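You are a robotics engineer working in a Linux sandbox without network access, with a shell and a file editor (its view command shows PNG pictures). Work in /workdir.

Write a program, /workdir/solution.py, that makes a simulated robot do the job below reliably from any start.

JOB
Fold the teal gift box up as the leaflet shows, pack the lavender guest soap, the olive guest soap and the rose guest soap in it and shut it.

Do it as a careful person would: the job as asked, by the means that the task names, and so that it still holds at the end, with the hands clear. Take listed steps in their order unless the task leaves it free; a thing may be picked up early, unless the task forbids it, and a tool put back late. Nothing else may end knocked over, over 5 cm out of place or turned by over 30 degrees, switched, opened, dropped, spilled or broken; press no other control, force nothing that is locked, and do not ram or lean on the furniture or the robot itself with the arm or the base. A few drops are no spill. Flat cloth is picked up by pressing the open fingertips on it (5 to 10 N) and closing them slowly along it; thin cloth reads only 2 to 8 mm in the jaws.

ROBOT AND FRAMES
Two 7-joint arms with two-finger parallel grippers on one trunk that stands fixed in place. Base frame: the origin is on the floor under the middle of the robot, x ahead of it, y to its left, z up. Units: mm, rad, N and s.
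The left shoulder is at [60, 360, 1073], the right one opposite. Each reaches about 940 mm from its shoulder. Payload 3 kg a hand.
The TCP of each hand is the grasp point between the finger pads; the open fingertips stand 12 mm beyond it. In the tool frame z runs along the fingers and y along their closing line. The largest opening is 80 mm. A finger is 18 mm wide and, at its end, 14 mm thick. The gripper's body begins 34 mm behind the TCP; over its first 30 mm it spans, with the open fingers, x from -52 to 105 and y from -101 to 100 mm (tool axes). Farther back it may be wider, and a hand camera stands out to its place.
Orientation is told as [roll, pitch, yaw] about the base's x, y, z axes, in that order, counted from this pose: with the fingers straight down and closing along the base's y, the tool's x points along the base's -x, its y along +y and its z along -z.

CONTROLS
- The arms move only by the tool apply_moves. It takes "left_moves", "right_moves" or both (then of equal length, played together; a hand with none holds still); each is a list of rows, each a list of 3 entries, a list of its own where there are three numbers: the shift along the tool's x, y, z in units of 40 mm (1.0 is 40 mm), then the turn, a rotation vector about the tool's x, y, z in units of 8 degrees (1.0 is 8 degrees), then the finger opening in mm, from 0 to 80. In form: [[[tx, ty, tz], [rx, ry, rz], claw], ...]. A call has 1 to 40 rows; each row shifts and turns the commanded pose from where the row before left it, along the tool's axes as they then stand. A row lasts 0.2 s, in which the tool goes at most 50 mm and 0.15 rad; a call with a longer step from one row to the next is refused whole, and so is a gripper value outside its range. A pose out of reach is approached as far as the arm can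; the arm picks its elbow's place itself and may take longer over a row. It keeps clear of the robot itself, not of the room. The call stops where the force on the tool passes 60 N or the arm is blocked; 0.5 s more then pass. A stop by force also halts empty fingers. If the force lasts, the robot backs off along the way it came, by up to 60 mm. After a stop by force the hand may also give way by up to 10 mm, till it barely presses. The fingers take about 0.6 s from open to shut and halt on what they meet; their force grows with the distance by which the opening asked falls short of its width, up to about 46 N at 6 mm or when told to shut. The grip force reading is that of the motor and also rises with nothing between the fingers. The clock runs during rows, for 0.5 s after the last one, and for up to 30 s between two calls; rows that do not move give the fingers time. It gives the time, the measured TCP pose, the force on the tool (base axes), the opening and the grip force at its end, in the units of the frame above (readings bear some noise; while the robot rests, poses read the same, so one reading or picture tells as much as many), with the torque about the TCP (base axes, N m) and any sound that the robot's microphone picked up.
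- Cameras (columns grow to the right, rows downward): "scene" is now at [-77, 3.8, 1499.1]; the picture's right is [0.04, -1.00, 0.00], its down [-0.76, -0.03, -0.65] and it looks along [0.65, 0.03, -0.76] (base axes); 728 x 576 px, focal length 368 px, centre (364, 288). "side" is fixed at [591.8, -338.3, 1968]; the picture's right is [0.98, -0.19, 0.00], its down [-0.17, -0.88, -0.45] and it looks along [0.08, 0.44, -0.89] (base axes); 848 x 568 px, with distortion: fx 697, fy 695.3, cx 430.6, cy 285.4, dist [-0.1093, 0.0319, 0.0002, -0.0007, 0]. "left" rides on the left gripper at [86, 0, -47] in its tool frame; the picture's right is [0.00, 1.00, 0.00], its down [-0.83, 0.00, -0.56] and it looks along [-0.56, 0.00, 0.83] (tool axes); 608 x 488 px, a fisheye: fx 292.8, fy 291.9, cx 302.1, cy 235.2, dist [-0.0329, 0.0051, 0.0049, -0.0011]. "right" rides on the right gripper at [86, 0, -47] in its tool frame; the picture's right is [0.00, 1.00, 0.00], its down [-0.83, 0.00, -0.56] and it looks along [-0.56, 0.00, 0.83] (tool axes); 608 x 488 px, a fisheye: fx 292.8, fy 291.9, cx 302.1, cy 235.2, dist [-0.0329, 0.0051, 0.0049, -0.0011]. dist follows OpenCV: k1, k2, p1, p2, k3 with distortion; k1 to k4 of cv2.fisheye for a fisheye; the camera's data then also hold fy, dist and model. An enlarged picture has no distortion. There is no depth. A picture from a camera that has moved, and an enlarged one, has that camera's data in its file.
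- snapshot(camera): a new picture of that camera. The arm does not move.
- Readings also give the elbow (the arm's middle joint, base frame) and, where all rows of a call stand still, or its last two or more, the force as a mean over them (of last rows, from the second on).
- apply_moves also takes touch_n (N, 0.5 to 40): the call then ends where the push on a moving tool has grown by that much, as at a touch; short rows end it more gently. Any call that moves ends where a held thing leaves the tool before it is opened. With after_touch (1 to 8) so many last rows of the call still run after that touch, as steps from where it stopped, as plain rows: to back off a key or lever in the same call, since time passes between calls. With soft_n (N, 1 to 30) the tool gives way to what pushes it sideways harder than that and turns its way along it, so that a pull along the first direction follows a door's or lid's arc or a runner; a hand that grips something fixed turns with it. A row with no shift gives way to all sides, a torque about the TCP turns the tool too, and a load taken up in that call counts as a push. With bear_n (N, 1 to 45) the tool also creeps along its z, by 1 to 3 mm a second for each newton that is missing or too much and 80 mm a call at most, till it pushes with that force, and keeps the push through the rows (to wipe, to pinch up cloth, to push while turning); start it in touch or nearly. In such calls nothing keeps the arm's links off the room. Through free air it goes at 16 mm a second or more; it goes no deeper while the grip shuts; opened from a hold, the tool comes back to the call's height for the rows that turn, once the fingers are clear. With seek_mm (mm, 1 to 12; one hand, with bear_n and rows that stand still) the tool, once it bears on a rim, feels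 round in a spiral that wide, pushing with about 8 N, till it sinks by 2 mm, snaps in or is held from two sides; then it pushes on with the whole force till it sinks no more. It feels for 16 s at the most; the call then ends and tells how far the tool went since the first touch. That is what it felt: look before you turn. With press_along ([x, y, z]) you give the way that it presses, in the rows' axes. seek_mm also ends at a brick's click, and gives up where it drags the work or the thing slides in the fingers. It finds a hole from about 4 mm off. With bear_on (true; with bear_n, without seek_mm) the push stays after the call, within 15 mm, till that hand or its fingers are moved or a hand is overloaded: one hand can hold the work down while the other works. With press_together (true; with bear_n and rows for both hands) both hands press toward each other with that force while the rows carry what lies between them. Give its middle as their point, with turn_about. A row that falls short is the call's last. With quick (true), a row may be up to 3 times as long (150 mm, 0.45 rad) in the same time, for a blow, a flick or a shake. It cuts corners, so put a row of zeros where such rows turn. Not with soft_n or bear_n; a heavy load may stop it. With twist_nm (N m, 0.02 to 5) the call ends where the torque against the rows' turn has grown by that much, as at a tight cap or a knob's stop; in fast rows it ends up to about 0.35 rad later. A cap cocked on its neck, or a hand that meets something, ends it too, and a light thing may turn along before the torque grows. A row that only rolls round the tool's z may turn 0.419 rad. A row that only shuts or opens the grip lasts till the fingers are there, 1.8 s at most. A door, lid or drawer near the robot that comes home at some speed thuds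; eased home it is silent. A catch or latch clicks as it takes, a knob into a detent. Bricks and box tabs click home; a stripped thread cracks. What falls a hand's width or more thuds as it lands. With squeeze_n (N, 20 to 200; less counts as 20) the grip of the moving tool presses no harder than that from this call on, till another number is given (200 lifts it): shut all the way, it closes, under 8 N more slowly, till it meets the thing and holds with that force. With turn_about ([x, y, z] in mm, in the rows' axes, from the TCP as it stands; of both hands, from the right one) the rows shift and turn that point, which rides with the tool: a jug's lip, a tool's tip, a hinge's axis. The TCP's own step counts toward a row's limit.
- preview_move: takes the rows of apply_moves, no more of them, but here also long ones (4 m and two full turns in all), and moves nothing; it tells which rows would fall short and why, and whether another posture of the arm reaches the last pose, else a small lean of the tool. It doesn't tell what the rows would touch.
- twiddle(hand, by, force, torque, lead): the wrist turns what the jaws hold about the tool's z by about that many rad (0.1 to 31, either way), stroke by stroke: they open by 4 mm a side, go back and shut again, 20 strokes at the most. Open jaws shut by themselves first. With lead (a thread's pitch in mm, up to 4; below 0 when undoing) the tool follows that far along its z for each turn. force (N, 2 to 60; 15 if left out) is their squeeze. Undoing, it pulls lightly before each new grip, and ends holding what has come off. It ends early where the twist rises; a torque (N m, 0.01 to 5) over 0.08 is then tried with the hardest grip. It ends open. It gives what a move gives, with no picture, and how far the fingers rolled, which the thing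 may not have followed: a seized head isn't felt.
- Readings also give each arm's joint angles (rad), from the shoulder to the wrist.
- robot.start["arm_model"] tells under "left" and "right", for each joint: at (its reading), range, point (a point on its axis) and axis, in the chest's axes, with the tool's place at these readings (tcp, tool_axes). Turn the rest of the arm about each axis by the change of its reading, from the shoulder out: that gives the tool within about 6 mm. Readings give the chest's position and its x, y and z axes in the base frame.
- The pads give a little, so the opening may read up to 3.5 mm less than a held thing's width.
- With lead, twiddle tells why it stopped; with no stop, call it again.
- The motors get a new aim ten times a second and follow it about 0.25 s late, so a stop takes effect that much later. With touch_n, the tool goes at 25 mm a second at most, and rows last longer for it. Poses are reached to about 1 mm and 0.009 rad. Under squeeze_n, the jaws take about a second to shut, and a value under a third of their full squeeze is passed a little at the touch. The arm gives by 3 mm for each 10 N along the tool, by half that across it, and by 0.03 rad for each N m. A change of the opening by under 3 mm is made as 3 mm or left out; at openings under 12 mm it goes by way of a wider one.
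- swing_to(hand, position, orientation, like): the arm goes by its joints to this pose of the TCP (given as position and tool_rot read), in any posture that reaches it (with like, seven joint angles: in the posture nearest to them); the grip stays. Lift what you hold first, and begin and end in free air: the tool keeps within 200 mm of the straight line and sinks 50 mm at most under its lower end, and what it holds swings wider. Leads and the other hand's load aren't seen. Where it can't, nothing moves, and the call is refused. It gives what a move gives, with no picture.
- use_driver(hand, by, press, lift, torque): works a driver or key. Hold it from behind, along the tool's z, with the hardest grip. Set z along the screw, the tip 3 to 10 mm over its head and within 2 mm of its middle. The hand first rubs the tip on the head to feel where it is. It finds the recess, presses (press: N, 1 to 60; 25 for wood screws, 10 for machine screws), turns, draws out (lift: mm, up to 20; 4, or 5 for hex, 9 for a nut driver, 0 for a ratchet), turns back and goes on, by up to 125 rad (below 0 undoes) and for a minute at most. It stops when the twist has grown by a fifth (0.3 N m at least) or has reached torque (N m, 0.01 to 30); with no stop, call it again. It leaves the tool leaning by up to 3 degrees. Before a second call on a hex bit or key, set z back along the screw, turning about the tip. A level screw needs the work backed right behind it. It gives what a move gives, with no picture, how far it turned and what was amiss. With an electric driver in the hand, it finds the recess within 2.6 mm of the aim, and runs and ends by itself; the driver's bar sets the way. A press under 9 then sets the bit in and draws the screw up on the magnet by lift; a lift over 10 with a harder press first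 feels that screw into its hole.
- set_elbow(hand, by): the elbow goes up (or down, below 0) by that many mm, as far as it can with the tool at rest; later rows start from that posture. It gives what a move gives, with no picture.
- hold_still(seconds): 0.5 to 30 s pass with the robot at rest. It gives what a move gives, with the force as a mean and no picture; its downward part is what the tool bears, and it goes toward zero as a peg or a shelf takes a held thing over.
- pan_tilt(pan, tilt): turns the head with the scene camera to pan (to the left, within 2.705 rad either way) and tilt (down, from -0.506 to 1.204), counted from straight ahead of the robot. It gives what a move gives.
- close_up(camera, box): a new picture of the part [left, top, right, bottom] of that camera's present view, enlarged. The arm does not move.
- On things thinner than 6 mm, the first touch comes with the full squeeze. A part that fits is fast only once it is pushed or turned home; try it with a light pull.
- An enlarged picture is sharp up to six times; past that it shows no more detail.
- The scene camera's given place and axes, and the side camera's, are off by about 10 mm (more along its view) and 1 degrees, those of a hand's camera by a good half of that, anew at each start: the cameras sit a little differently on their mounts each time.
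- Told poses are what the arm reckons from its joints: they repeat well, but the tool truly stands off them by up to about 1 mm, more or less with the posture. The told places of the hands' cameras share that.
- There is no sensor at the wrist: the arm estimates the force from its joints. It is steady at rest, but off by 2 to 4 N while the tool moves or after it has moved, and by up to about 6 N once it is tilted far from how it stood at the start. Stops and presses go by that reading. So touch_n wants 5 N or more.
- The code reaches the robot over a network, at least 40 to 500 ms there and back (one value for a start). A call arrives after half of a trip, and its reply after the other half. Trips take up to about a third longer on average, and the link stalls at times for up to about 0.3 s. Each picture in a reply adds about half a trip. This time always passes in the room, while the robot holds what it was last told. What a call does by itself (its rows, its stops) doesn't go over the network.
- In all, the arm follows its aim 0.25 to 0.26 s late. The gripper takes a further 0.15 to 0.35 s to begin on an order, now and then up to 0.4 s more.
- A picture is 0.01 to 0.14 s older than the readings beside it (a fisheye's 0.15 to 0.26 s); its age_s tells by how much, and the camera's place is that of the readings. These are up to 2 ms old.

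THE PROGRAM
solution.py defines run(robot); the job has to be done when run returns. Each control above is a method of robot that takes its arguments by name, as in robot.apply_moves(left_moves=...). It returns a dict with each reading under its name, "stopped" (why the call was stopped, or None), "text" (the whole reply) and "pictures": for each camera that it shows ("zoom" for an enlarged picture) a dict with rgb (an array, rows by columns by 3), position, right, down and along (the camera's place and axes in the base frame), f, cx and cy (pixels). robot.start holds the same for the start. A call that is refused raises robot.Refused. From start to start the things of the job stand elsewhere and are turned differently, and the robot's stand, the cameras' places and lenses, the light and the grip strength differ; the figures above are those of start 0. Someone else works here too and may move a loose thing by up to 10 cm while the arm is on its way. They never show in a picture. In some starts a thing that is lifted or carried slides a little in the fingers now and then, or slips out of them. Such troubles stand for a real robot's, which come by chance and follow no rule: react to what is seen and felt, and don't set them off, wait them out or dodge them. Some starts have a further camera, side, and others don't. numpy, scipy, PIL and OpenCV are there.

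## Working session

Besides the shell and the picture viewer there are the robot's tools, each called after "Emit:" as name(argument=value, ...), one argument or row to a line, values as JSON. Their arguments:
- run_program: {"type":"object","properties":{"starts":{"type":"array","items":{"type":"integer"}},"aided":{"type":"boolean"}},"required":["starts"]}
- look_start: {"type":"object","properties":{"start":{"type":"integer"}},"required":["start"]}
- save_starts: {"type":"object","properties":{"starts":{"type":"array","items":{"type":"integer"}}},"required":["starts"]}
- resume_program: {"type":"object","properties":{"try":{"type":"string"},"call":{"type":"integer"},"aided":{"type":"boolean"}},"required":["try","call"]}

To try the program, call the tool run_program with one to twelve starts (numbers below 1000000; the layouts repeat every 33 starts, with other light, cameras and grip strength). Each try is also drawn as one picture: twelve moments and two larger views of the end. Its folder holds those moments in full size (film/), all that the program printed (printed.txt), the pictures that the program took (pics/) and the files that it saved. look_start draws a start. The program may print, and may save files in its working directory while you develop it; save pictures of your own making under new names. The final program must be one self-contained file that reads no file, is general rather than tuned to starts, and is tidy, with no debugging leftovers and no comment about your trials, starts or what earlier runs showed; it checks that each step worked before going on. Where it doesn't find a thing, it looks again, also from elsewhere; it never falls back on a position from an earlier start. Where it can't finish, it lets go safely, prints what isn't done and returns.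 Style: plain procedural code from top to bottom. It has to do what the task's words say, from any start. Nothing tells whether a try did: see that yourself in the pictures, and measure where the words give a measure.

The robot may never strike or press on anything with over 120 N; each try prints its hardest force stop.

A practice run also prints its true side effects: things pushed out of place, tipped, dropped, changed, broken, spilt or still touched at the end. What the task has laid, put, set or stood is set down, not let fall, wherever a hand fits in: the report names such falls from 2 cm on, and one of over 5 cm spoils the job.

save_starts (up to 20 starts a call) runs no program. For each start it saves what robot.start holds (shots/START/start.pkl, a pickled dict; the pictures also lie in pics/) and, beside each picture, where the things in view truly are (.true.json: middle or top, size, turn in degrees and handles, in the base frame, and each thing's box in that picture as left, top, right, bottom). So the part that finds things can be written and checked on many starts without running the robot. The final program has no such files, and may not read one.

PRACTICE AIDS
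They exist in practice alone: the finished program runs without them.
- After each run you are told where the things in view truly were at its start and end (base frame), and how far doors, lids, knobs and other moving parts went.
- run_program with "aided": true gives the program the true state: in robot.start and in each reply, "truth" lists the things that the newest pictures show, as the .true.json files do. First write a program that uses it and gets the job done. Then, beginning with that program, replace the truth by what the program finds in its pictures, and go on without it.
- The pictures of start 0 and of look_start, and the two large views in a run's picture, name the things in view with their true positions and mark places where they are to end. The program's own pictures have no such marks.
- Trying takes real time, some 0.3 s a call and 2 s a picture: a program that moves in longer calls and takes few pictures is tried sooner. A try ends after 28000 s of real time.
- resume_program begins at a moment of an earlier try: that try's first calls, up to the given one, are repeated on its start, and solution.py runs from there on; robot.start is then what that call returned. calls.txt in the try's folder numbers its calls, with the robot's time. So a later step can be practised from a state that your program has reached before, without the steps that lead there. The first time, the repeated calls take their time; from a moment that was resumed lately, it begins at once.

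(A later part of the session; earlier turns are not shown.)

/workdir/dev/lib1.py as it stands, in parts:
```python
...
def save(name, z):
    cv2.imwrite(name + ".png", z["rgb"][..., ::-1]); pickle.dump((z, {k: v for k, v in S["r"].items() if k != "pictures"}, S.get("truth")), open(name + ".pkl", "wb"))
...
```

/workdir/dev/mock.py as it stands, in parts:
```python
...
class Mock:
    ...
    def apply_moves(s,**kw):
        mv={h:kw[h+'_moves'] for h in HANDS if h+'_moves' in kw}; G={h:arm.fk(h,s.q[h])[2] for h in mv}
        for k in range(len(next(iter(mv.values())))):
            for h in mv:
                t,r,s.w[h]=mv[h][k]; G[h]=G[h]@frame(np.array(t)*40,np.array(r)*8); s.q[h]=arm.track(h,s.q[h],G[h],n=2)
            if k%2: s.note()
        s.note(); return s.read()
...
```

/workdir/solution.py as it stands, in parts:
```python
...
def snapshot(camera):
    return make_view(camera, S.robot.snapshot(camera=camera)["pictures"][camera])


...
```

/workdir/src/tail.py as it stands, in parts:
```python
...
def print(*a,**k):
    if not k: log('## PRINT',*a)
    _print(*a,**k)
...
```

View /workdir/runs/123_start1117/film.png

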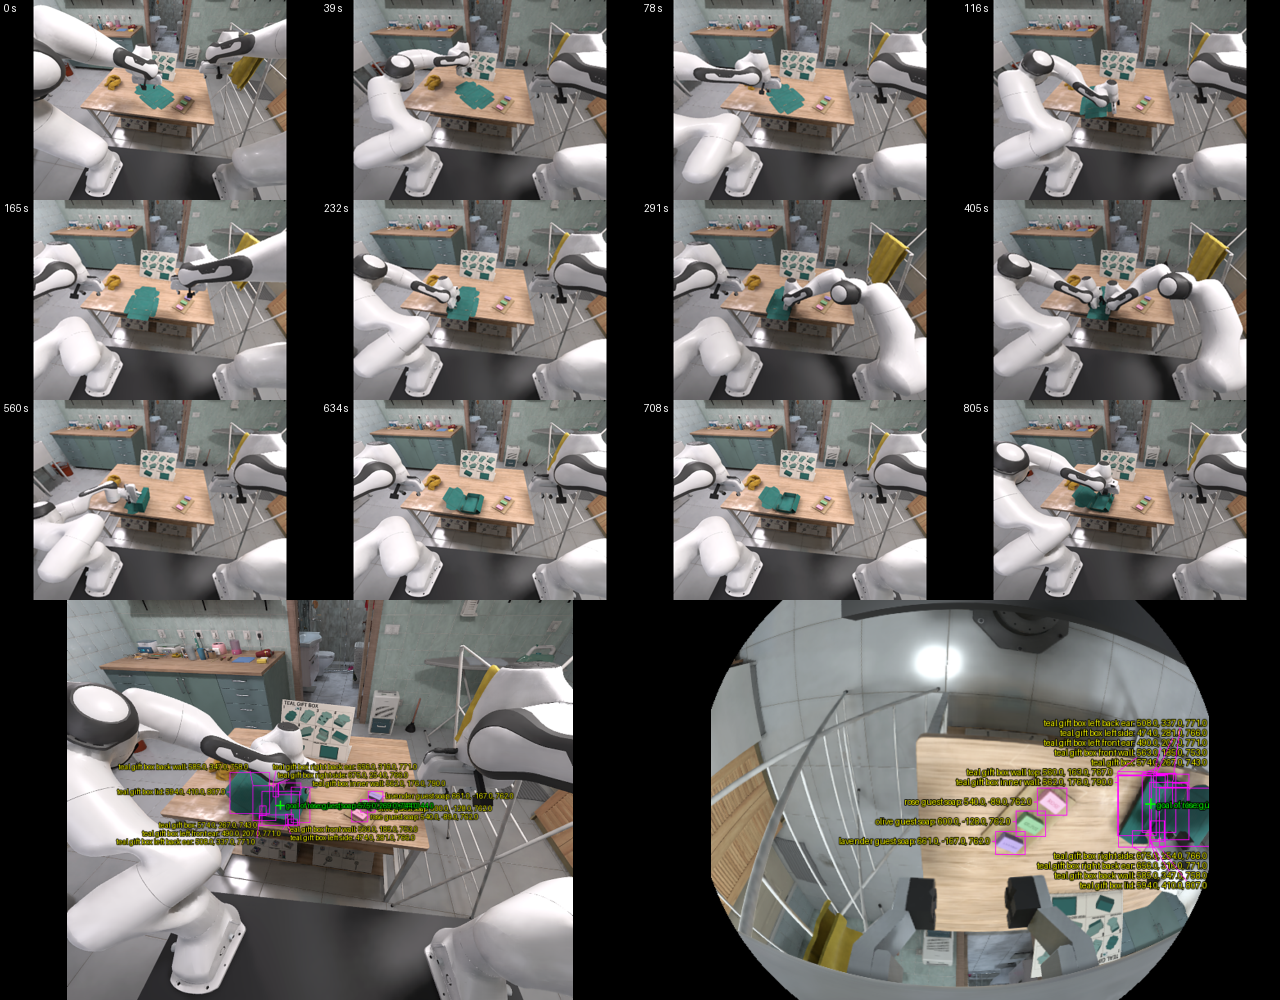

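```bash
cd /workdir && cat > dev/mont.py <<'E'
import sys
from PIL import Image, ImageDraw
d=sys.argv[1]; names=sys.argv[2:]
import glob
fs=[glob.glob(f'/workdir/runs/{d}/pics/{int(n):03d}_*.png')[0] for n in names]
c=3; w,h=640,512
W=Image.new('RGB',(c*w,((len(fs)+c-1)//c)*h))
for i,f in enumerate(fs):
    im=Image.open(f).resize((w,h)); ImageDraw.Draw(im).text((4,4),f.split('/')[-1],fill='white'); W.paste(im,(i%c*w,i//c*h))
W.save('/tmp/a.png')
E
python dev/mont.py 123_start1120 477 485 489 493 504 520 && cp /tmp/a.png /tmp/b.png; python dev/mont.py 123_start1117 282 301 324; sed -n 235,300p runs/123_start1117/calls.txt | tr '\n' ';'; echo; sed -n 430,485p runs/123_start1120/calls.txt | tr '\n' ';'
```

```text
235 497.0 s swing_to;236 498.6 s apply_moves;237 500.9 s swing_to;238 503.1 s apply_moves;239 503.2 s close_up;240 506.8 s apply_moves;241 509.5 s swing_to;242 510.7 s apply_moves;243 512.9 s apply_moves;244 514.0 s apply_moves;245 519.4 s apply_moves;246 520.8 s apply_moves;247 522.1 s apply_moves;248 523.1 s apply_moves;249 524.3 s apply_moves;250 527.1 s apply_moves;251 528.9 s apply_moves;252 533.5 s hold_still;253 534.6 s apply_moves;254 536.2 s apply_moves;255 539.1 s swing_to;256 541.0 s apply_moves;257 541.1 s close_up;258 543.6 s apply_moves;259 546.1 s swing_to;260 547.3 s apply_moves;261 549.5 s apply_moves;262 550.7 s apply_moves;263 556.5 s apply_moves;264 560.1 s hold_still;265 565.9 s apply_moves;266 568.0 s apply_moves;267 569.4 s apply_moves;268 570.3 s apply_moves;269 572.1 s apply_moves;270 573.7 s apply_moves;271 575.5 s apply_moves;272 577.3 s apply_moves;273 581.9 s hold_still;274 583.0 s apply_moves;275 585.8 s apply_moves;276 589.4 s swing_to;277 591.4 s apply_moves;278 591.5 s close_up;279 592.9 s close_up;280 595.8 s snapshot;281 596.8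 s close_up;282 600.5 s close_up;283 605.0 s apply_moves;284 609.8 s swing_to;285 611.8 s apply_moves;286 614.0 s apply_moves;287 615.3 s apply_moves;288 616.5 s apply_moves;289 618.2 s apply_moves;290 619.8 s apply_moves;291 621.2 s apply_moves;292 623.0 s apply_moves;293 627.7 s swing_to;294 629.7 s apply_moves;295 629.8 s close_up;296 631.2 s close_up;297 633.8 s snapshot;298 634.9 s close_up;299 638.3 s close_up;300 642.6 s apply_moves;
430 885.1 s apply_moves;431 887.3 s apply_moves;432 889.4 s swing_to;433 891.5 s apply_moves;434 891.6 s close_up;435 893.0 s close_up;436 893.5 s close_up;437 893.9 s close_up;438 894.3 s close_up;439 896.3 s apply_moves;440 897.7 s swing_to;441 899.3 s apply_moves;442 899.4 s snapshot;443 900.9 s apply_moves;444 901.8 s apply_moves;445 904.5 s apply_moves;446 906.2 s apply_moves;447 907.6 s apply_moves;448 908.7 s apply_moves;449 911.3 s apply_moves;450 912.3 s apply_moves;451 916.0 s apply_moves;452 916.1 s close_up;453 917.4 s apply_moves;454 919.0 s apply_moves;455 920.2 s apply_moves;456 921.0 s apply_moves;457 923.3 s apply_moves;458 926.3 s apply_moves;459 930.8 s apply_moves;460 931.9 s apply_moves;461 933.1 s apply_moves;462 934.8 s apply_moves;463 935.6 s apply_moves;464 936.8 s apply_moves;465 938.8 s apply_moves;466 940.5 s swing_to;467 941.9 s apply_moves;468 942.0 s close_up;469 943.5 s close_up;470 944.0 s close_up;471 944.4 s close_up;472 944.8 s close_up;473 945.1 s close_up;474 945.5 s close_up;475 945.9 s close_up;476 946.3 s close_up;477 946.7 s close_up;478 947.1 s close_up;479 947.5 s close_up;480 947.9 s close_up;481 948.3 s close_up;482 948.7 s close_up;483 949.1 s close_up;484 949.5 s close_up;485 949.9 s close_up;
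```

View /tmp/a.png

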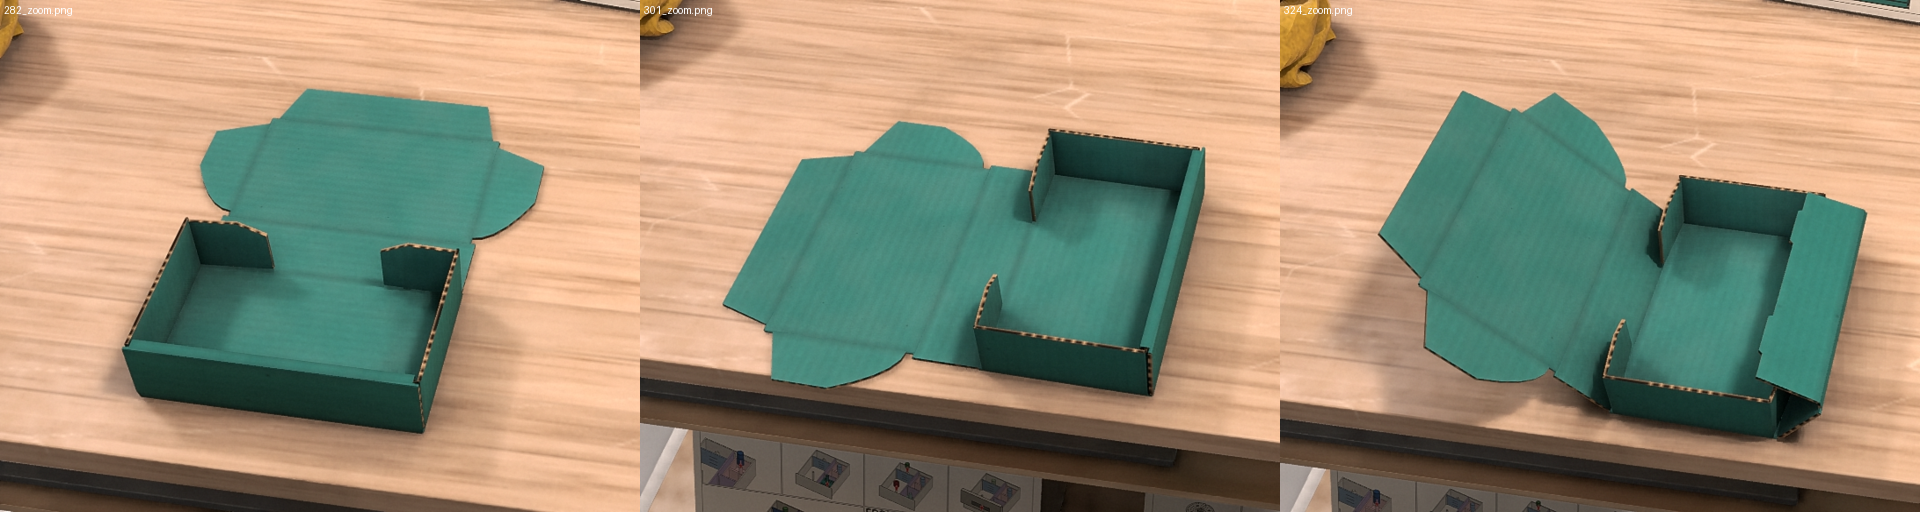

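View /tmp/b.png

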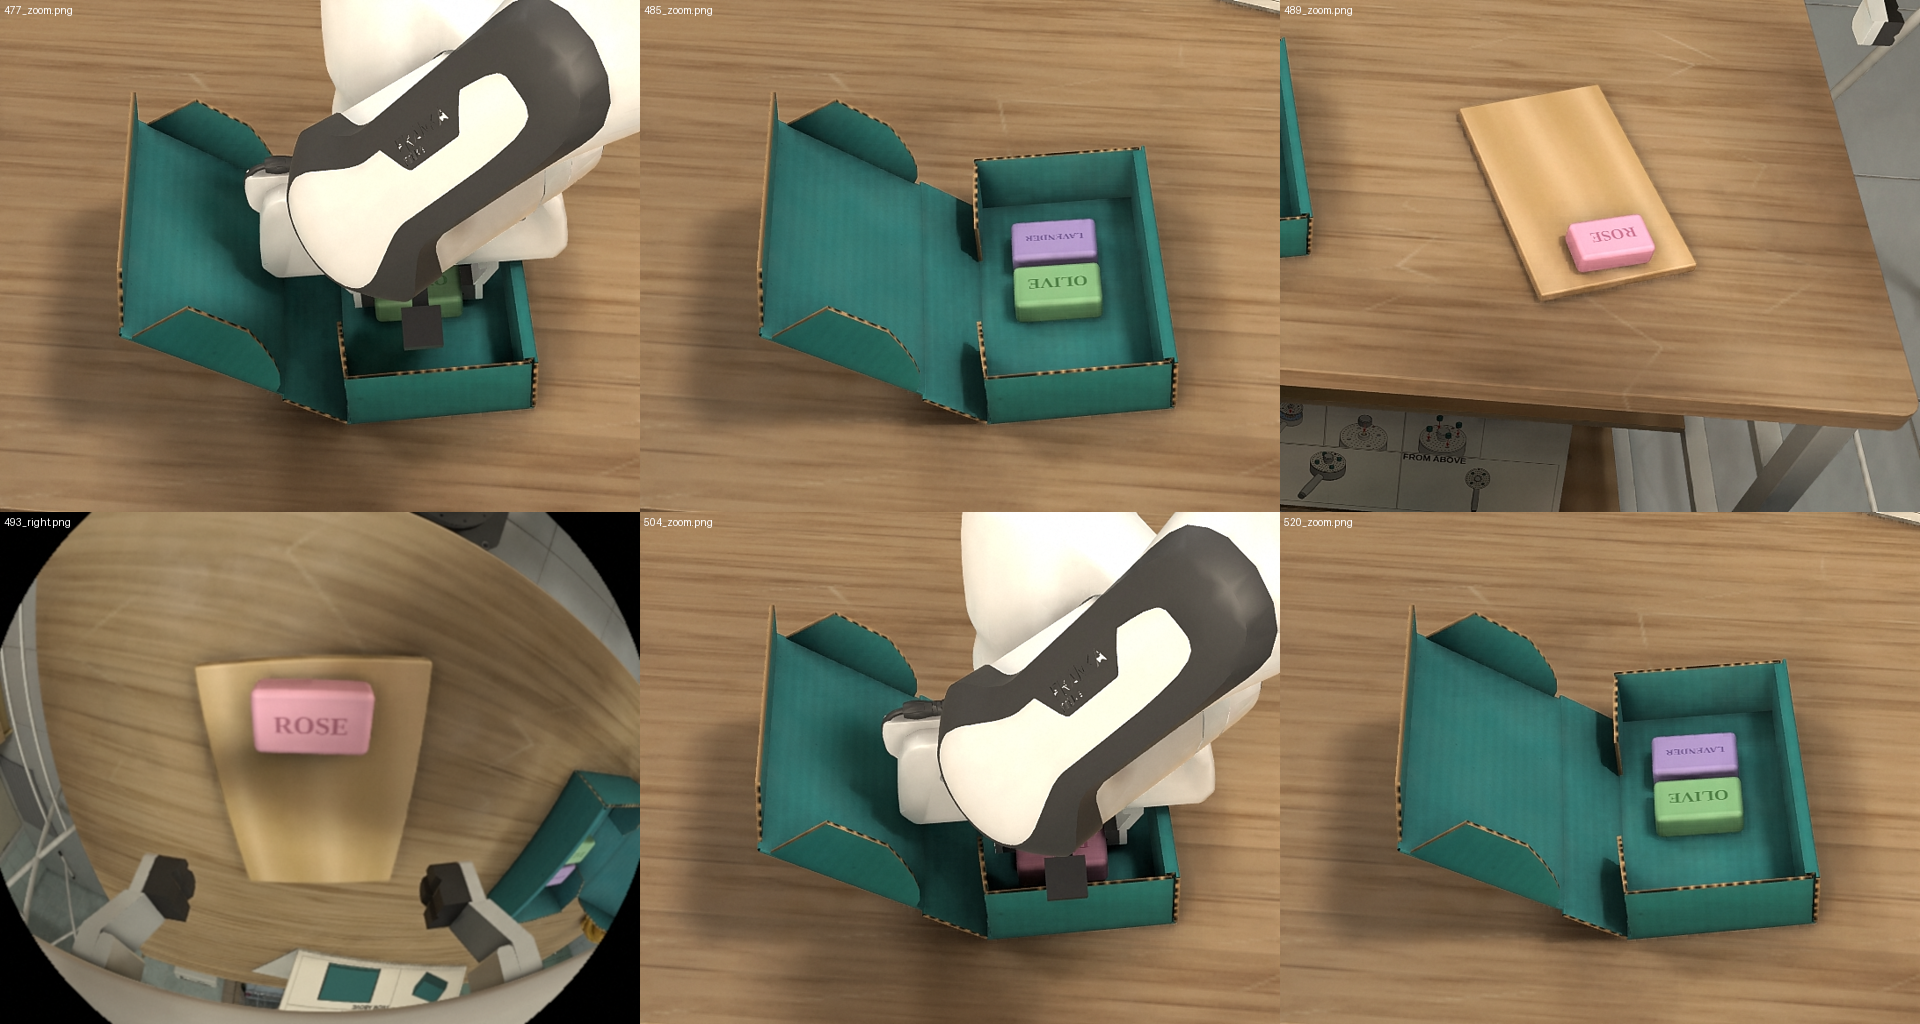

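```bash
cd /workdir && cat src/p1_base.py | sed -n 1,420p; cat b.sh; cat src/d1.py src/m1.py src/tail.py | cut -c1-200
```

```text
"""Folds the teal gift box as its leaflet shows, packs the three guest soaps in it and shuts it.

Lengths are in mm and angles in degrees. The box's frame has its origin under the middle of the
box's floor, with x along the long side, y toward the lid and z up.
"""
from functools import partial
from itertools import product
from types import SimpleNamespace

import cv2
import numpy as np
from scipy.optimize import least_squares
from scipy.spatial.transform import Rotation

HANDS = ("left", "right")
SHOULDER = {"left": np.array([60.0, 360.0]), "right": np.array([60.0, -360.0])}
PARK = {"left": (350.0, 480.0, 1060.0), "right": (345.0, -280.0, 1110.0)}
PARKED_ELBOW = {"left": 55, "right": 0}
ELBOW_OUT = {"left": 42, "right": 18}  # leaves room between the wrists where both hands work on the box
UP = np.array([0.0, 0.0, 1.0])
TIP = (0.0, 0.0, 12.0)  # between the fingertips, in the tool's frame
FINGER_HALF_WIDTH = 8.7
FINGER_THICKNESS = 13.0
TOUCH_GAP = 0.6  # how far the hand gives way after it has stopped at a touch
SWING_DIP = 50  # how far the hand may sink on its way when the arm goes by its joints

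S = SimpleNamespace()  # the robot, its last readings and what is known of the things


class Stuck(Exception):
    """A step cannot go on."""


# ---------------------------------------------------------------- geometry

def cos(angle):
    return np.cos(np.radians(angle))


def sin(angle):
    return np.sin(np.radians(angle))


def toward(heading):
    return np.stack([cos(heading), sin(heading), np.zeros_like(heading)], -1)


def heading_of(vector):
    return np.degrees(np.arctan2(vector[..., 1], vector[..., 0]))


def wrap(angle, period=360):
    return (angle + period / 2) % period - period / 2


def length(vector):
    return np.linalg.norm(vector, axis=-1)


def frame(place=(0, 0, 0), turn=(0, 0, 0)):
    matrix = np.eye(4)
    matrix[:3, :3] = Rotation.from_rotvec(np.radians(turn)).as_matrix()
    matrix[:3, 3] = place
    return matrix


def turned_about(point, turn):
    return frame(point, turn) @ frame(-np.asarray(point))


def turn_of(matrix):
    return np.degrees(Rotation.from_matrix(matrix[:3, :3]).as_rotvec())


def carried(matrix, points):
    return np.asarray(points) @ matrix[:3, :3].T + matrix[:3, 3]


# ---------------------------------------------------------------- the box

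CARD = 3.0
BACK_CREASE = np.array([0.0, 61.7, 1.5])
LID_CREASE = np.array([0.0, 61.7, 49.5])  # with the back wall up
FRONT = -58.0  # y of the middle of the finished front wall
RIM = 51.0
BACK_BEND = 42.5  # the angle that the back wall springs back to from square
KEPT_BEND = 0.58  # the part of a deep bend that stays when the card springs back
BALANCE = np.array([0.0, 46.0, 0.0])  # the flat blank's centre of mass
SIDES = {"left": -1, "right": 1}


def make_panels():
    """Each panel's parent, a point of its crease, the way it points and its outline, all as laid flat."""
    def whole(half):
        return half + [(-x, y) for x, y in reversed(half)]

    panels = {
        "floor": (None, (0, 0), (0, 1), whole([(96.5, -61.6), (96.5, 61.7)])),
        "front wall": ("floor", (0, -61.6), (0, -1), whole([(96.5, -109.6), (96.5, -61.6)])),
        "wall top": ("front wall", (0, -109.6), (0, -1), whole([(93.8, -116.4), (93.8, -109.6)])),
        "inner wall": ("wall top", (0, -116.4), (0, -1),
                       whole([(35, -162.2), (38, -165), (68, -165), (71, -162.2), (91, -162.2), (93.8, -116.4)])),
        "back wall": ("floor", (0, 61.7), (0, 1), whole([(96.5, 61.7), (96.5, 109.7)])),
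        "lid": ("back wall", (0, 109.7), (0, 1), whole([(92, 109.7), (92, 222.7)])),
        "flap": ("lid", (0, 222.7), (0, 1), whole([(87, 222.7), (75, 262.7)])),
    }
    for side, s in SIDES.items():
        for part, parent, crease, out, outline in (
                ("side", "floor", (96.5, 0), (1, 0), [(96.5, -58.2), (144.4, -58.2), (144.4, 58.2), (96.5, 58.2)]),
                ("front ear", f"{side} side", (120, -58.2), (0, -1),
                 [(99.5, -58.2), (99.5, -117.8), (132.6, -117.8), (142.5, -98), (142.5, -58.2)]),
                ("back ear", f"{side} side", (120, 58.2), (0, 1),
                 [(142.5, 58.2), (142.5, 94), (132.6, 114), (99.5, 114), (99.5, 58.2)]),
                ("wing", "lid", (92, 180), (1, 0),
                 [(92, 115), (103, 119), (118, 135), (129, 154), (132, 165), (132, 200.5), (92, 216.5)])):
            panels[f"{side} {part}"] = (parent, (s * crease[0], crease[1]), (s * out[0], out[1]),
                                        [(s * x, y) for x, y in outline[::s]])
    return panels


PANELS = make_panels()


def ground_frame():
    """The box's frame as it would be with the floor on the table."""
    return frame((S.box["x"], S.box["y"], S.box["z"]), (0, 0, S.box["yaw"]))


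def tray_frame():
    """The frame of the box's floor. Tipped by 0 the box stands on its floor, and by 1 it rests on its back wall."""
    return ground_frame() @ turned_about(BACK_CREASE, (-S.box["tipped"] * S.box["back wall"], 0, 0))


def box_faces():
    """Both faces of each panel in the base frame, anticlockwise as seen from outside."""
    placed = {None: tray_frame()}
    faces = []
    for name, (parent, crease, out, outline) in PANELS.items():
        placed[name] = placed[parent] @ turned_about((*crease, CARD / 2), S.box[name] * np.cross((*out, 0), UP))
        under = np.pad(np.array(outline, float), ((0, 0), (0, 1)))
        faces += [carried(placed[name], under + CARD * UP), carried(placed[name], under[::-1])]
    return faces


# ---------------------------------------------------------------- moving

def tool(hand):
    matrix = frame(S.read[hand + "_position"] - S.height_error[hand] * UP)
    matrix[:3, :3] = Rotation.from_euler("xyz", S.read[hand + "_tool_rot"]).as_matrix() * [-1, 1, -1]
    return matrix


def where(hand, corner=TIP):
    """Where a corner of the hand is, in the box's frame."""
    return carried(np.linalg.inv(ground_frame()) @ tool(hand), corner)


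def attitude(heading, lean=(0, 0)):
    """Tool axes with the fingers down, the camera toward the heading and the wrist leant toward x and y."""
    z = -np.array([*np.tan(np.radians(lean)), 1.0])
    z /= length(z)
    y = np.cross(z, toward(heading))
    y /= length(y)
    return np.column_stack([np.cross(y, z), y, z])


def spot(point, axes, opening, corner=TIP, within=None):
    """A waypoint that puts a corner of the hand on a point of the box's frame, or of the frame given."""
    matrix = frame(np.asarray(point) - axes @ corner)
    matrix[:3, :3] = axes
    return (ground_frame() if within is None else within) @ matrix, opening


def shifted(hand, shift=(0, 0, 0), opening=None):
    """A waypoint at a shift, along the box's axes, from where the hand is aimed."""
    return frame(ground_frame()[:3, :3] @ shift) @ S.aim[hand], S.opening[hand] if opening is None else opening


def play(paths, **options):
    """Runs one row for each waypoint of each hand's path, and tells whether the hands got to the end."""
    moves = {}
    for hand, path in paths.items():
        rows = moves[hand + "_moves"] = []
        for pose, opening in path:
            step = np.linalg.inv(S.aim[hand]) @ pose
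            rows.append([(step[:3, 3] / 40).tolist(), (turn_of(step) / 8).tolist(), float(opening)])
            S.aim[hand], S.opening[hand] = pose, opening
    S.read = S.robot.apply_moves(**moves, **options)
    S.clicks += str(S.read.get("heard", "")).count("click")
    arrived = not S.read["stopped"]
    for hand in paths:
        force = length(S.read[hand + "_ft_force"])
        miss = np.linalg.inv(tool(hand)) @ S.aim[hand]
        arrived = arrived and length(miss[:3, 3]) < 5 + 0.35 * force and length(turn_of(miss)) < 5
        # Under a load the tool stands off its aim, and the next rows count from the aim.
        if not arrived or force < 5 or "bear_n" in options:
            S.aim[hand] = tool(hand)
    return arrived


def move(hand, *waypoints, step=35, **options):
    """Goes straight from waypoint to waypoint, and tells whether the hand got to the end."""
    path, last = [], S.aim[hand]
    for pose, opening in waypoints:
        leg = np.linalg.inv(last) @ pose
        shift, turn = leg[:3, 3], turn_of(leg)
        rows = int(max(length(shift) / step, length(turn) / 8)) + 1
        path += [(last @ frame(shift * k / rows, turn * k / rows), opening) for k in range(1, rows + 1)]
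        last = pose
    return all(play({hand: path[k:k + 40]}, **options) for k in range(0, len(path), 40))


def go(hand, *waypoints, **options):
    """A move that has to get to its end. A small miss is made up for."""
    arrived = move(hand, *waypoints, **options)
    if not arrived and not S.read["stopped"] and length((tool(hand) - waypoints[-1][0])[:3, 3]) < 12:
        arrived = move(hand, waypoints[-1], **options)
    if not arrived:
        raise Stuck(f"the {hand} hand did not get where it was sent ({S.read['stopped'] or 'it fell short'})")


def grip(hand, opening, **options):
    """Opens or shuts the fingers and gives the opening that they came to."""
    move(hand, shifted(hand, opening=opening), **options)
    return S.read[hand + "_gripper_width"]


def touch_down(hand, depth, step=1.5):
    if move(hand, shifted(hand, -depth * UP), step=step, touch_n=6) or not S.read["stopped"]:
        raise Stuck(f"the {hand} hand felt nothing under it")


def bear(hand, force, along=-UP, **options):
    """Presses along a direction of the box's frame."""
    along = tool(hand)[:3, :3].T @ ground_frame()[:3, :3] @ along
    play({hand: [shifted(hand)] * 6}, bear_n=force, press_along=along.tolist(), **options)


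def wait(seconds):
    S.read = S.robot.hold_still(seconds=seconds)


def rise(hand, height):
    """Lifts the fingertips to a height over the table, first easing off what they press on."""
    if length(S.read[hand + "_ft_force"]) > 8:
        move(hand, shifted(hand, 20 * UP), step=8)
        S.aim[hand] = tool(hand)
    if where(hand)[2] < height - 5:
        move(hand, shifted(hand, (height - where(hand)[2]) * UP), step=20)


def wrist_turn(hand, pose):
    """How far the wrist is turned from the middle of its range."""
    return wrap(heading_of(pose[:3, 0]) - heading_of(SHOULDER[hand] - pose[:2, 3]) - 45 * SIDES[hand])


def clear_height():
    return max(100, np.vstack(box_faces())[:, 2].max() - S.box["z"] + 50)


def above(pose, height):
    """A pose, raised if need be so that the fingertips are this high over the table."""
    return frame(max(0, S.box["z"] + height - carried(pose, TIP)[2]) * UP) @ pose


def posture(hand, pose, swivel):
    """Joint angles, in rad, that put the tool at a pose with the elbow swung outward by an angle."""
    model, side = S.arm_model[hand], SIDES[hand]

    def misses(angles):
        link, joints = frame(S.read["chest position"]), []
        for point, axis, turn in zip(model["point"], np.array(model["axis"]), np.degrees(angles - model["at"])):
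            joints.append(carried(link, point))
            link = link @ turned_about(point, turn * axis)
        elbow, wrist = joints[3] - joints[0], joints[4] - joints[0]
        out = np.cross(wrist, UP)
        swung = np.degrees(np.arctan2(side * elbow @ out, elbow @ np.cross(out, wrist) / length(wrist)))
        askew = link[:3, :3] @ np.transpose(model["tool_axes"]) - pose[:3, :3]
        return [*(carried(link, model["tcp"]) - pose[:3, 3]), *(100 * askew.ravel()), swung - swivel]

    bearing = side * heading_of(pose[:2, 3] - SHOULDER[hand])
    guess = [bearing - 1.6 * swivel, 45, 1.5 * swivel, 120, -1.5 * swivel, 55, -side * wrist_turn(hand, pose) - 45]
    angles = least_squares(misses, np.radians(guess), max_nfev=40).x
    if swivel and angles[1] < 0:  # the shoulder's three joints give the same posture in two ways
        angles[:3] = angles[:3] * [1, -1, 1] + [np.pi, 0, np.pi]
    middle = np.mean(model["range"], 1)
    return middle + wrap(angles - middle, 2 * np.pi)


def swing(hand, pose, swivel=0):
    """Goes through free air by the joints, and tells whether the robot found a way."""
    orientation = Rotation.from_matrix(pose[:3, :3] * [-1, 1, -1]).as_euler("xyz")
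    try:
        S.read = S.robot.swing_to(hand=hand, position=pose[:3, 3].tolist(), orientation=orientation.tolist(),
                                  like=posture(hand, pose, swivel).tolist())
    except S.robot.Refused:
        return False
    S.aim[hand] = tool(hand)
    return True


def is_parked(hand):
    return length(tool(hand)[:3, 3] - PARK[hand]) < 10


def travel(hand, waypoint, height=None, elbow_out=True):
    """Goes up, across and down to a waypoint, with the wrist turning the way that its joint allows."""
    height, (end, opening) = height or clear_height(), waypoint
    over = above(end, height)
    way = over[:3, 3] - PARK[hand]
    if is_parked(hand) and length(way) > 10:
        move(hand, (frame(0.4 * way) @ S.aim[hand], opening), step=45)
        swing(hand, above(frame(-0.08 * way) @ over, clear_height() + SWING_DIP), ELBOW_OUT[hand] * elbow_out)
    rise(hand, height)
    start = S.aim[hand]
    turn = wrist_turn(hand, end) - wrist_turn(hand, start)
    turn += wrap(heading_of(end[:3, 0]) - heading_of(start[:3, 0]) - turn)
    halfway = frame((over[:3, 3] - start[:3, 3]) / 2) @ turned_about(start[:3, 3], turn / 2 * UP) @ start
    go(hand, *[(pose, opening) for pose in ([halfway] if abs(turn) > 120 else []) + [over, end]])


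def park(*hands):
    """Takes the arms out of the scene camera's view of the work."""
    hands = [hand for hand in hands if not is_parked(hand)]
    for hand in hands:
        rise(hand, clear_height() + SWING_DIP)
    for hand in hands:
        pose, opening = spot(PARK[hand], attitude(180), S.opening[hand], (0, 0, 0), np.eye(4))
        swing(hand, frame(0.4 * (tool(hand)[:3, 3] - PARK[hand])) @ pose, PARKED_ELBOW[hand])
        travel(hand, (pose, opening))


#!/bin/bash
cd /workdir; cat src/p*.py src/tail.py src/$1.py > solution.py; python -c "import ast;ast.parse(open('solution.py').read())"; date
import pickle
def run(robot):
    S.robot, S.read, S.clicks = robot, robot.start, 0
    S.box=dict.fromkeys([*PANELS,'x','y','yaw','tipped'],0.0); S.box['z']=min(tool(h)[2,3] for h in HANDS)-240; S.mount={c:np.zeros(6) for c in('scene','left','right')}
    S.aim={h:tool(h) for h in HANDS}; S.opening={h:80 for h in HANDS}
    D={}; T={}
    def keep(name,r,c):
        D[name]=r['pictures'][c]
        for t in r.get('truth') or []: T[t['name']]=t
        return make_view('scene' if c=='zoom' else c,D[name])
    def zoom(name,P,m):
        px=project(S.scene,P); m=m/scale(S.scene,P).mean(); b=np.clip([px.min(0)-m,px.max(0)+m],0,(728,576)).astype(int)
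        return keep(name,robot.close_up(camera='scene',box=b.ravel().tolist()),'zoom')
    for h in HANDS:
        out=tool(h)[:2,3]-SHOULDER[h]; go(h,shifted(h,(*(out*(290/length(out)-1)),0)))
    park(*HANDS)
    print([S.read[h+'_joint angles'] for h in HANDS])
    S.scene=keep('scene',robot.snapshot(camera='scene'),'scene')
    search_box(S.scene,False)
    v=zoom('zoom',np.vstack(box_faces()),30)
    print(fit(v,tealness(v.rgb),box_faces,place_unknowns(S.box)+[(S.box,'z',50)],15), S.box['z'])
    c=carried(ground_frame(),BALANCE); I=np.eye(4)
    travel('left',spot(c+50*UP,attitude(180),0,within=I)); touch_down('left',100,4); z1=carried(tool('left'),TIP)[2]; f1=S.read['left_ft_force']
    rise('left',where('left')[2]+8); touch_down('left',30,1); D['touch']=carried(tool('left'),TIP)[2]; print(z1,f1,D['touch'],S.read['left_ft_force'])
    S.box['z']=c[2]=D['touch']-3
    for k,hd in enumerate((245,160,75)):
        travel('left',spot(c+85*toward(hd)+185*UP,attitude(hd),80,within=I)); keep(f'left{k}',robot.snapshot(camera='left'),'left')
    park('left')
    d=c[:2]-SHOULDER['right']; hd=heading_of(d)+180; p=SHOULDER['right']+d*min(1-85/length(d),720/length(d))
    travel('right',spot((*p,c[2]+185),attitude(hd),80,within=I)); keep('right0',robot.snapshot(camera='right'),'right'); park('right')
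    if 'olive guest soap' not in T: zoom('z0',c[None]+[60,-330,0],160)
    o=np.array(T['olive guest soap']['centre']); zoom('soaps',o[None],130)
    h=min(HANDS,key=lambda h:length(o[:2]-SHOULDER[h])); d=o[:2]-SHOULDER[h]; hd=heading_of(d)+180; p=SHOULDER[h]+d*min(1-20/length(d),750/length(d))
    travel(h,spot((*p,c[2]+110),attitude(hd),80,within=I)); keep('soap_'+h,robot.snapshot(camera=h),h)
    D['truth']=T; pickle.dump(D,open('data.pkl','wb'))



import sys as _sys, time as _time, pickle as _pickle, traceback as _tb
np.set_printoptions(suppress=True,precision=1,linewidth=200)
ABBR={"left side":"LS","right side":"RS","left front ear":"LFE","right front ear":"RFE","left back ear":"LBE","right back ear":"RBE","front wall":"FW","wall top":"WT","inner wall":"IW","back wall":"BW
TR={}; SHOWN={}
def log(*a):
    with open('log.txt','a') as f: print(*a,file=f)
class Spy:
    def __init__(s,r): s.r=r; s.start=r.start; s.Refused=r.Refused; s.n=0; s.t=0
    def __getattr__(s,name):
        def call(**kw):
            fs=[f.name for f in _tb.extract_stack()][:-1]; fs=fs[len(fs)-fs[::-1].index('run'):]
            try: r=getattr(s.r,name)(**kw)
            except s.Refused as e: log('## REFUSED',s.n,name,e); raise
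            s.n+=1; s.t=r.get('clock',s.t)
            for t in r.get('truth') or []: TR[t['name'].replace('teal gift box','box')]=t
            now={a:round(TR['box '+k]['now']) for k,a in ABBR.items() if 'box '+k in TR}
            for k,t in TR.items():
                if 'towel' in k and t.get('own_corners') is not None: now['towel']=tuple(np.round(np.ravel(t['own_corners'])).astype(int).tolist())
                if k=='box' or 'soap' in k or 'towel' in k: now[k[:4]]=(*[round(v) for v in t['centre']],round(t.get('yaw') or 0),round(t.get('tilt',0)))
            ch=[k for k in now if k not in SHOWN or np.abs(np.subtract(now[k],SHOWN[k])).max()>(k not in('WT','IW'))]; SHOWN.update({k:now[k] for k in ch})
            o=[f'{s.n} t{s.t:.0f}','/'.join(f for f in fs if f not in('play','move','go','<genexpr>','<listcomp>','attempt','stage','_run'))[-40:]]
            if 'left_position' in r and hasattr(S,'box'):
                S.read=r
                for h in HANDS:
                    if h+'_moves' in kw: o+=[h[0].upper(),where(h),'F',np.round(ground_frame()[:3,:3].T@r[h+'_ft_force']).astype(int),f"g{r[h+'_gripper_width']:.1f}"]
            if r.get('stopped'): o+=['touch' if 'as much as was asked' in r['stopped'] else 'STOP:'+r['stopped'][26:150]]
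            o+=['SHORT:'+l.split('can: ')[-1][:110] for l in r['text'].split('\n') if 'out of reach' in l]
            if name=='swing_to': o+=['swing',kw['hand'],np.array(r[kw['hand']+'_joint angles'])]
            if r.get('heard'): o+=['HEARD',r['heard']]
            with open('text.txt','a') as f: print(s.n,[l for l in r['text'].split('\n') if not l.startswith(('left_','right_','chest','head','clock')) or 'joint a' in l or 'elbow' in l],file=f)
            log(*o,*[f'{k}={now[k]}'.replace(' ','') for k in ch]); return r
        return call
def cmp(tag):
    if 'box' not in TR: return log('##',tag,S.robot.n,box_place(),' '.join(f"{a}={S.box[k.replace('lid ','')]:.0f}" for k,a in ABBR.items()))
    T=TR['box']; c=carried(tray_frame(),[0,0,1.5])
    log('##',tag,S.robot.n,f't{S.robot.t:.0f}',np.round(box_place()),'err',np.array([*(c-T['centre']),wrap(S.box['yaw']-T['yaw'])]),' '.join(f"{a}={S.box[k.replace('lid ','')]:.0f}/{TR['box '+k]['now'
_rc=read_creases; _lk=look; LQ=[]
def read_creases(view,panels):
    q=_rc(view,panels); LQ.append((q,view)); return q
def look():
    LQ.clear(); un=dict(S.unchecked)
    try: _lk()
    finally:
        view=LQ[-1][1]; u2,S.unchecked=S.unchecked,un; cmp('look '+'/'.join(f'{max(a for a,_ in LQ[k:k+2]):.2f}' for k in range(0,min(16,len(LQ)),2))+(f" tip{S.box['tipped']:.0f}" if S.box['tipped'] e
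        im=view.rgb.astype(np.uint8); _pickle.dump((SimpleNamespace(**{**vars(view),'rgb':im}),dict(S.box),S.mount,TR),open(f'look{S.robot.n:03d}.pkl','wb'))
        for f in box_faces(): cv2.polylines(im,[np.round(project(view,f)).astype(np.int32)],True,(255,255,0))
        cv2.imwrite(f'look{S.robot.n:03d}.jpg',im[...,::-1])
def keep(): _pickle.dump({k:(SimpleNamespace(**{**vars(v),'rgb':v.rgb.astype(np.uint8)}) if k=='scene' else v) for k,v in vars(S).items() if k not in('robot','read','retries')},open(f'state{S.robot.n:
_ss=spot_soap
def spot_soap(view,name):
    r=_ss(view,name); t=TR.get(name+' guest soap')
    if not r: log('## soap',name,view.camera,'none')
    if r:
        log('## soap',name,view.camera,np.round([r[k] for k in 'xyz']),r['size'][1],*(['err',np.array([r[k] for k in 'xyz'])-t['centre'],round(wrap(r['yaw']-t['yaw'],180),1)] if t else []))
    if 1:
        im=view.rgb.astype(np.uint8); _pickle.dump((SimpleNamespace(**{**vars(view),'rgb':im}),dict(S.box),S.mount,TR),open(f'soap{S.robot.n:03d}.pkl','wb'))
    return r
_at=attempt; FIRST=0; LAST=99; NSTEP=[0]
def attempt(step,*a):
    NSTEP[0]+=1
    if NSTEP[0]==FIRST: vars(S).update(STATE); S.scene=snapshot('scene'); wait(0.5)
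    if not FIRST<=NSTEP[0]<=LAST: return
    _at(step,*a); keep(); log('## done',NSTEP[0],step.__name__,S.robot.n,f't{S.robot.t:.0f}')
_print=print
def print(*a,**k):
    if not k: log('## PRINT',*a)
    _print(*a,**k)
_run=run; N0=0
def run(robot):
    spy=Spy(robot); spy.n=N0; spy.start={'arm_model':None,**spy.start}; _run(spy)
```

```bash
cd /workdir && cat > dev/probe.py <<'E'
import numpy as np
def run(robot):
    def show(r):
        for l in r['text'].split('\n'):
            if not any(w in l for w in ('joint a','elbow','chest','head','truth')): print(l[:260])
    def truth(r):
        print([(t['name'].replace('teal gift box','box'),np.round(t['centre']).tolist(),round(t.get('now') or 0,1)) for t in r.get('truth') or [] if any(w in t['name'] for w in ('rose','inner','wall top','front wall')) or t['name']=='teal gift box'])
    show(robot.start); truth(robot.start)
    for c in ('left','right','scene'):
        truth(robot.snapshot(camera=c))
E
cp dev/probe.py solution.py
```

```text
(no output)
```

Emit:
resume_program(
  try="123_start1120",
  call=453,
  aided=true,
)

```text
start 1120: the program ran to its end; ended at 918 s after 3 calls; force stops 0; side effects: guest soap rose is still touched; picture: runs/124_start1120/film.png
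truly, at the start (base frame, mm): teal gift box middle [480.0, 136.0, 746.0], turned -99.0 degrees; lavender guest soap middle [604.0, -171.0, 765.0], turned 110.0 degrees; teal gift box inside top [482.0, 136.0, 747.0], turned -99.0 degrees; olive guest soap middle [535.0, -192.0, 765.0], turned 107.0 degrees; rose guest soap middle [466.0, -213.0, 765.0], turned 104.0 degrees; hand towel middle [527.0, -481.0, 1177.0], its own corners [[406.0, -482.0, 1049.0], [644.0, -493.0, 1051.0], [642.0, -470.0, 1059.0], [409.0, -471.0, 1060.0]], 6% lying open; soap drying board middle [535.0, -192.0, 749.0], turned 107.0 degrees; teal gift box lid middle [644.0, 110.0, 746.0], turned to -0.0 degrees (shut 90.0, open 0.0); teal gift box back wall middle [565.0, 123.0, 746.0], turned to -0.0 degrees (shut 90.0, open 0.0); teal gift box left lid wing middle [664.0, 218.0, 746.0], turned to 0.0 degrees (shut 90.0, open 0.0); teal gift box left back ear middle [583.0, 242.0, 746.0], turned to 0.0 degrees (shut 90.0, open 0.0); teal gift box lid flap middle [719.0, 99.0, 746.0], turned to 0.0 degrees (shut 90.0, open 0.0); teal gift box right lid wing middle [630.0, 2.0, 746.0], turned to 0.0 degrees (shut 90.0, open 0.0); teal gift box right back ear middle [546.0, 4.0, 746.0], turned to 0.0 degrees (shut 90.0, open 0.0); teal gift box left side middle [499.0, 255.0, 746.0], turned to 0.0 degrees (shut 90.0, open 0.0); teal gift box right side middle [461.0, 17.0, 746.0], turned to 0.0 degrees (shut 90.0, open 0.0)
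truly, at the end (base frame, mm): teal gift box middle [538.0, 99.0, 746.0], turned 10.0 degrees; lavender guest soap middle [577.0, 114.0, 758.0], turned 99.0 degrees; teal gift box inside top [538.0, 101.0, 747.0], turned 10.0 degrees; olive guest soap middle [536.0, 107.0, 758.0], turned 99.0 degrees; rose guest soap middle [494.0, 103.0, 759.0], turned 99.0 degrees; teal gift box left back ear middle [459.0, 146.0, 770.0], turned to 86.4 degrees (shut 90.0, open 0.0); teal gift box left side middle [443.0, 82.0, 770.0], turned to 89.4 degrees (shut 90.0, open 0.0); teal gift box inner wall middle [547.0, 45.0, 770.0], turned to 87.1 degrees (shut 90.0, open 0.0); teal gift box front wall middle [549.0, 38.0, 770.0], turned to 89.4 degrees (shut 90.0, open 0.0); teal gift box left front ear middle [482.0, 30.0, 770.0], turned to 89.6 degrees (shut 90.0, open 0.0); teal gift box wall top middle [548.0, 42.0, 794.0], turned to 92.0 degrees (shut 90.0, open 0.0); teal gift box back wall middle [524.0, 178.0, 761.0], turned to 39.3 degrees (shut 90.0, open 0.0); teal gift box right back ear middle [596.0, 170.0, 770.0], turned to 87.7 degrees (shut 90.0, open 0.0); teal gift box right front ear middle [615.0, 53.0, 770.0], turned to 89.6 degrees (shut 90.0, open 0.0); teal gift box right side middle [633.0, 116.0, 770.0], turned to 89.4 degrees (shut 90.0, open 0.0); teal gift box lid middle [513.0, 240.0, 812.0], turned to -0.4 degrees (shut 90.0, open 0.0)
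truly, parts that move: teal gift box lid turns from 90 (shut) to 0 (open) degrees: -0 at the start, -0.4 to 0.3 on the way, -0.4 at the end; teal gift box back wall turns from 90 (shut) to 0 (open) degrees: -0 at the start, -0.5 to 90.4 on the way, 39.3 at the end; teal gift box left lid wing turns from 90 (shut) to 0 (open) degrees: 0 at the start, 0 to 158.8 on the way, 92.9 at the end; teal gift box left back ear turns from 90 (shut) to 0 (open) degrees: 0 at the start, 0 to 149.4 on the way, 86.4 at the end; teal gift box lid flap turns from 90 (shut) to 0 (open) degrees: 0 at the start, 0 to 113.5 on the way, 60.3 at the end; teal gift box right lid wing turns from 90 (shut) to 0 (open) degrees: 0 at the start, 0 to 160.3 on the way, 93.8 at the end; teal gift box right back ear turns from 90 (shut) to 0 (open) degrees: 0 at the start, -1.2 to 151.4 on the way, 87.7 at the end; teal gift box left side turns from 90 (shut) to 0 (open) degrees: 0 at the start, 0 to 134 on the way, 89.4 at the end
clock: 917.4
left_position: [349.1, 479.3, 1060.3]
left_tool_rot: [0.004, -0.002, 0.003]
left_ft_force: [-0.3, 0.3, -1.4]
left_mean force: [-0.27, 0.19, -1.42]
left_moment: [-0.03, 0.02, -0.13]
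left_gripper_width: 0.0
left_grasp_force: 18.7
right_position: [507.5, 102.6, 768.5]
right_tool_rot: [0.007, 0.0, 0.169]
right_ft_force: [1.1, 2.0, 3.6]
right_mean force: [1.05, 1.72, 3.62]
right_moment: [-0.03, 0.22, 0.12]
right_gripper_width: 65.4
right_grasp_force: 0.4
right joints allow a turn about the tool's z of: [1.92, -4.887]
[('box', [538.0, 99.0, 746.0], 0), ('rose guest soap', [494.0, 103.0, 759.0], 0), ('box inner wall', [547.0, 45.0, 770.0], 87.1), ('box front wall', [549.0, 38.0, 770.0], 89.4), ('box wall top', [548.0, 42.0, 794.0], 92.0)]
[('box', [538.0, 99.0, 746.0], 0), ('rose guest soap', [494.0, 103.0, 759.0], 0), ('box inner wall', [547.0, 45.0, 770.0], 87.1), ('box front wall', [549.0, 38.0, 770.0], 89.4), ('box wall top', [548.0, 42.0, 794.0], 92.0)]
[('box', [538.0, 99.0, 746.0], 0), ('rose guest soap', [494.0, 103.0, 759.0], 0), ('box inner wall', [547.0, 45.0, 770.0], 87.1), ('box front wall', [549.0, 38.0, 770.0], 89.4), ('box wall top', [548.0, 42.0, 794.0], 92.0)]
[('box', [538.0, 99.0, 746.0], 0), ('rose guest soap', [494.0, 103.0, 759.0], 0), ('box inner wall', [547.0, 45.0, 770.0], 87.1), ('box front wall', [549.0, 38.0, 770.0], 89.4), ('box wall top', [548.0, 42.0, 794.0], 92.0)]
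```

```bash
cd /workdir; ls runs/124_start1120/pics; python - <<'E'
from PIL import Image
import glob
fs=sorted(glob.glob('/workdir/runs/124_start1120/pics/*right.png'))
Image.open(fs[-1]).resize((1216,976)).save('/tmp/a.png')
E
```

```text
507_left.json
507_left.png
508_right.json
508_right.png
509_scene.json
509_scene.png
```

View /tmp/a.png

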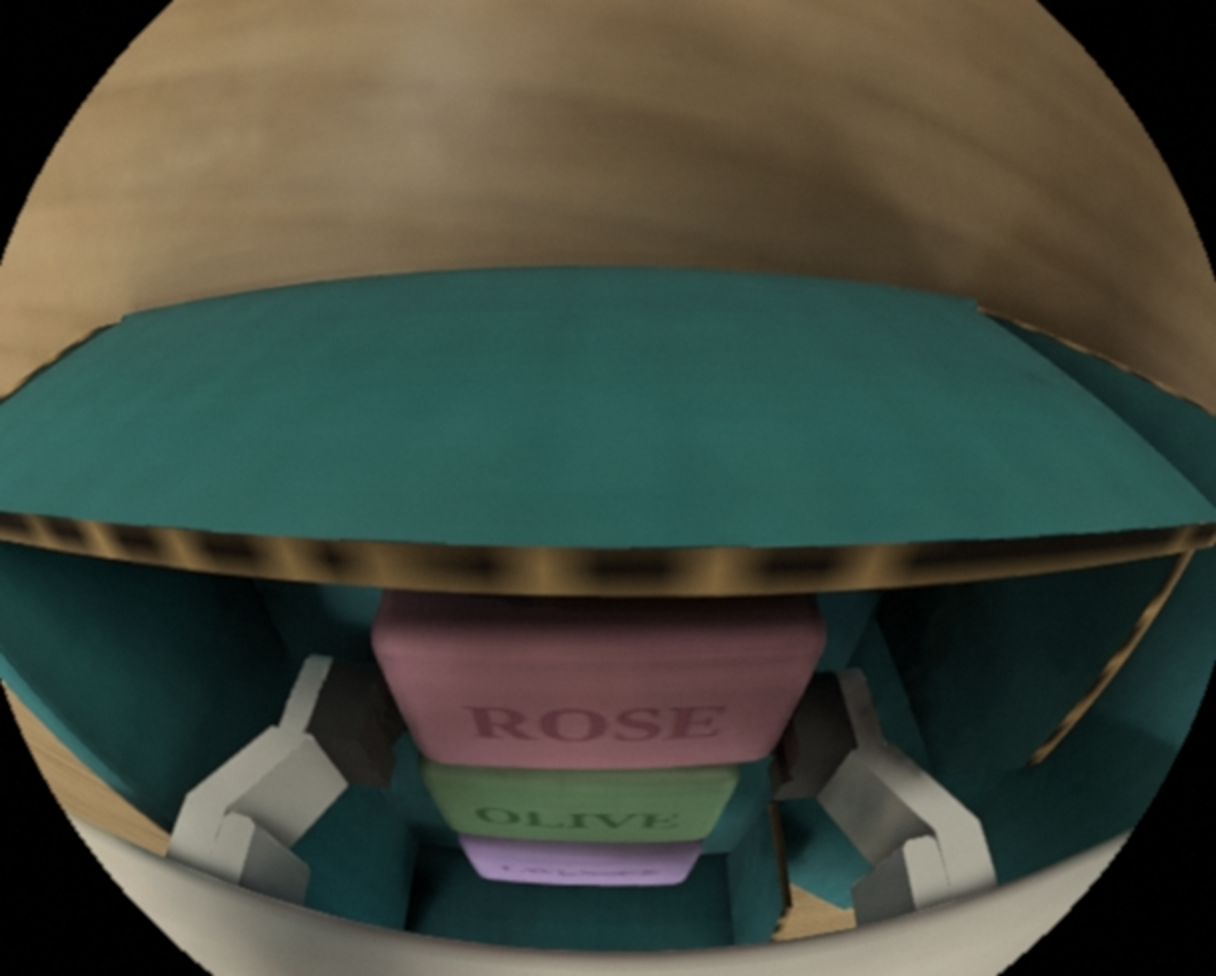

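```bash
cd /workdir && cat > solution.py <<'E'
import numpy as np
def run(robot):
    def truth(r):
        return [(t['name'][:8],np.round(t['centre'],1).tolist(),t.get('size'),t.get('yaw'),t.get('tilt')) for t in r.get('truth') or [] if 'rose' in t['name'] or t['name']=='teal gift box']
    def do(rows):
        r=robot.apply_moves(right_moves=rows)
        print(r['right_position'],r['right_gripper_width'],r['right_grasp_force'],r['right_ft_force'],r['stopped'],r.get('heard'),truth(robot.snapshot(camera='right')))
    print(truth(robot.start))
    do([[[0,0,-0.1],[0,0,0],65.4]]*5)
    do([[[0,0,0],[0,0,0],45.4]])
    do([[[0,0,0],[0,0,0],45.4]])
    do([[[0,0,-0.1],[0,0,0],45.4]]*5)
    do([[[0,0,0],[0,0,0],79]])
    do([[[0,0,-0.2],[0,0,0],79]]*5)
E
```

```text
(no output)
```

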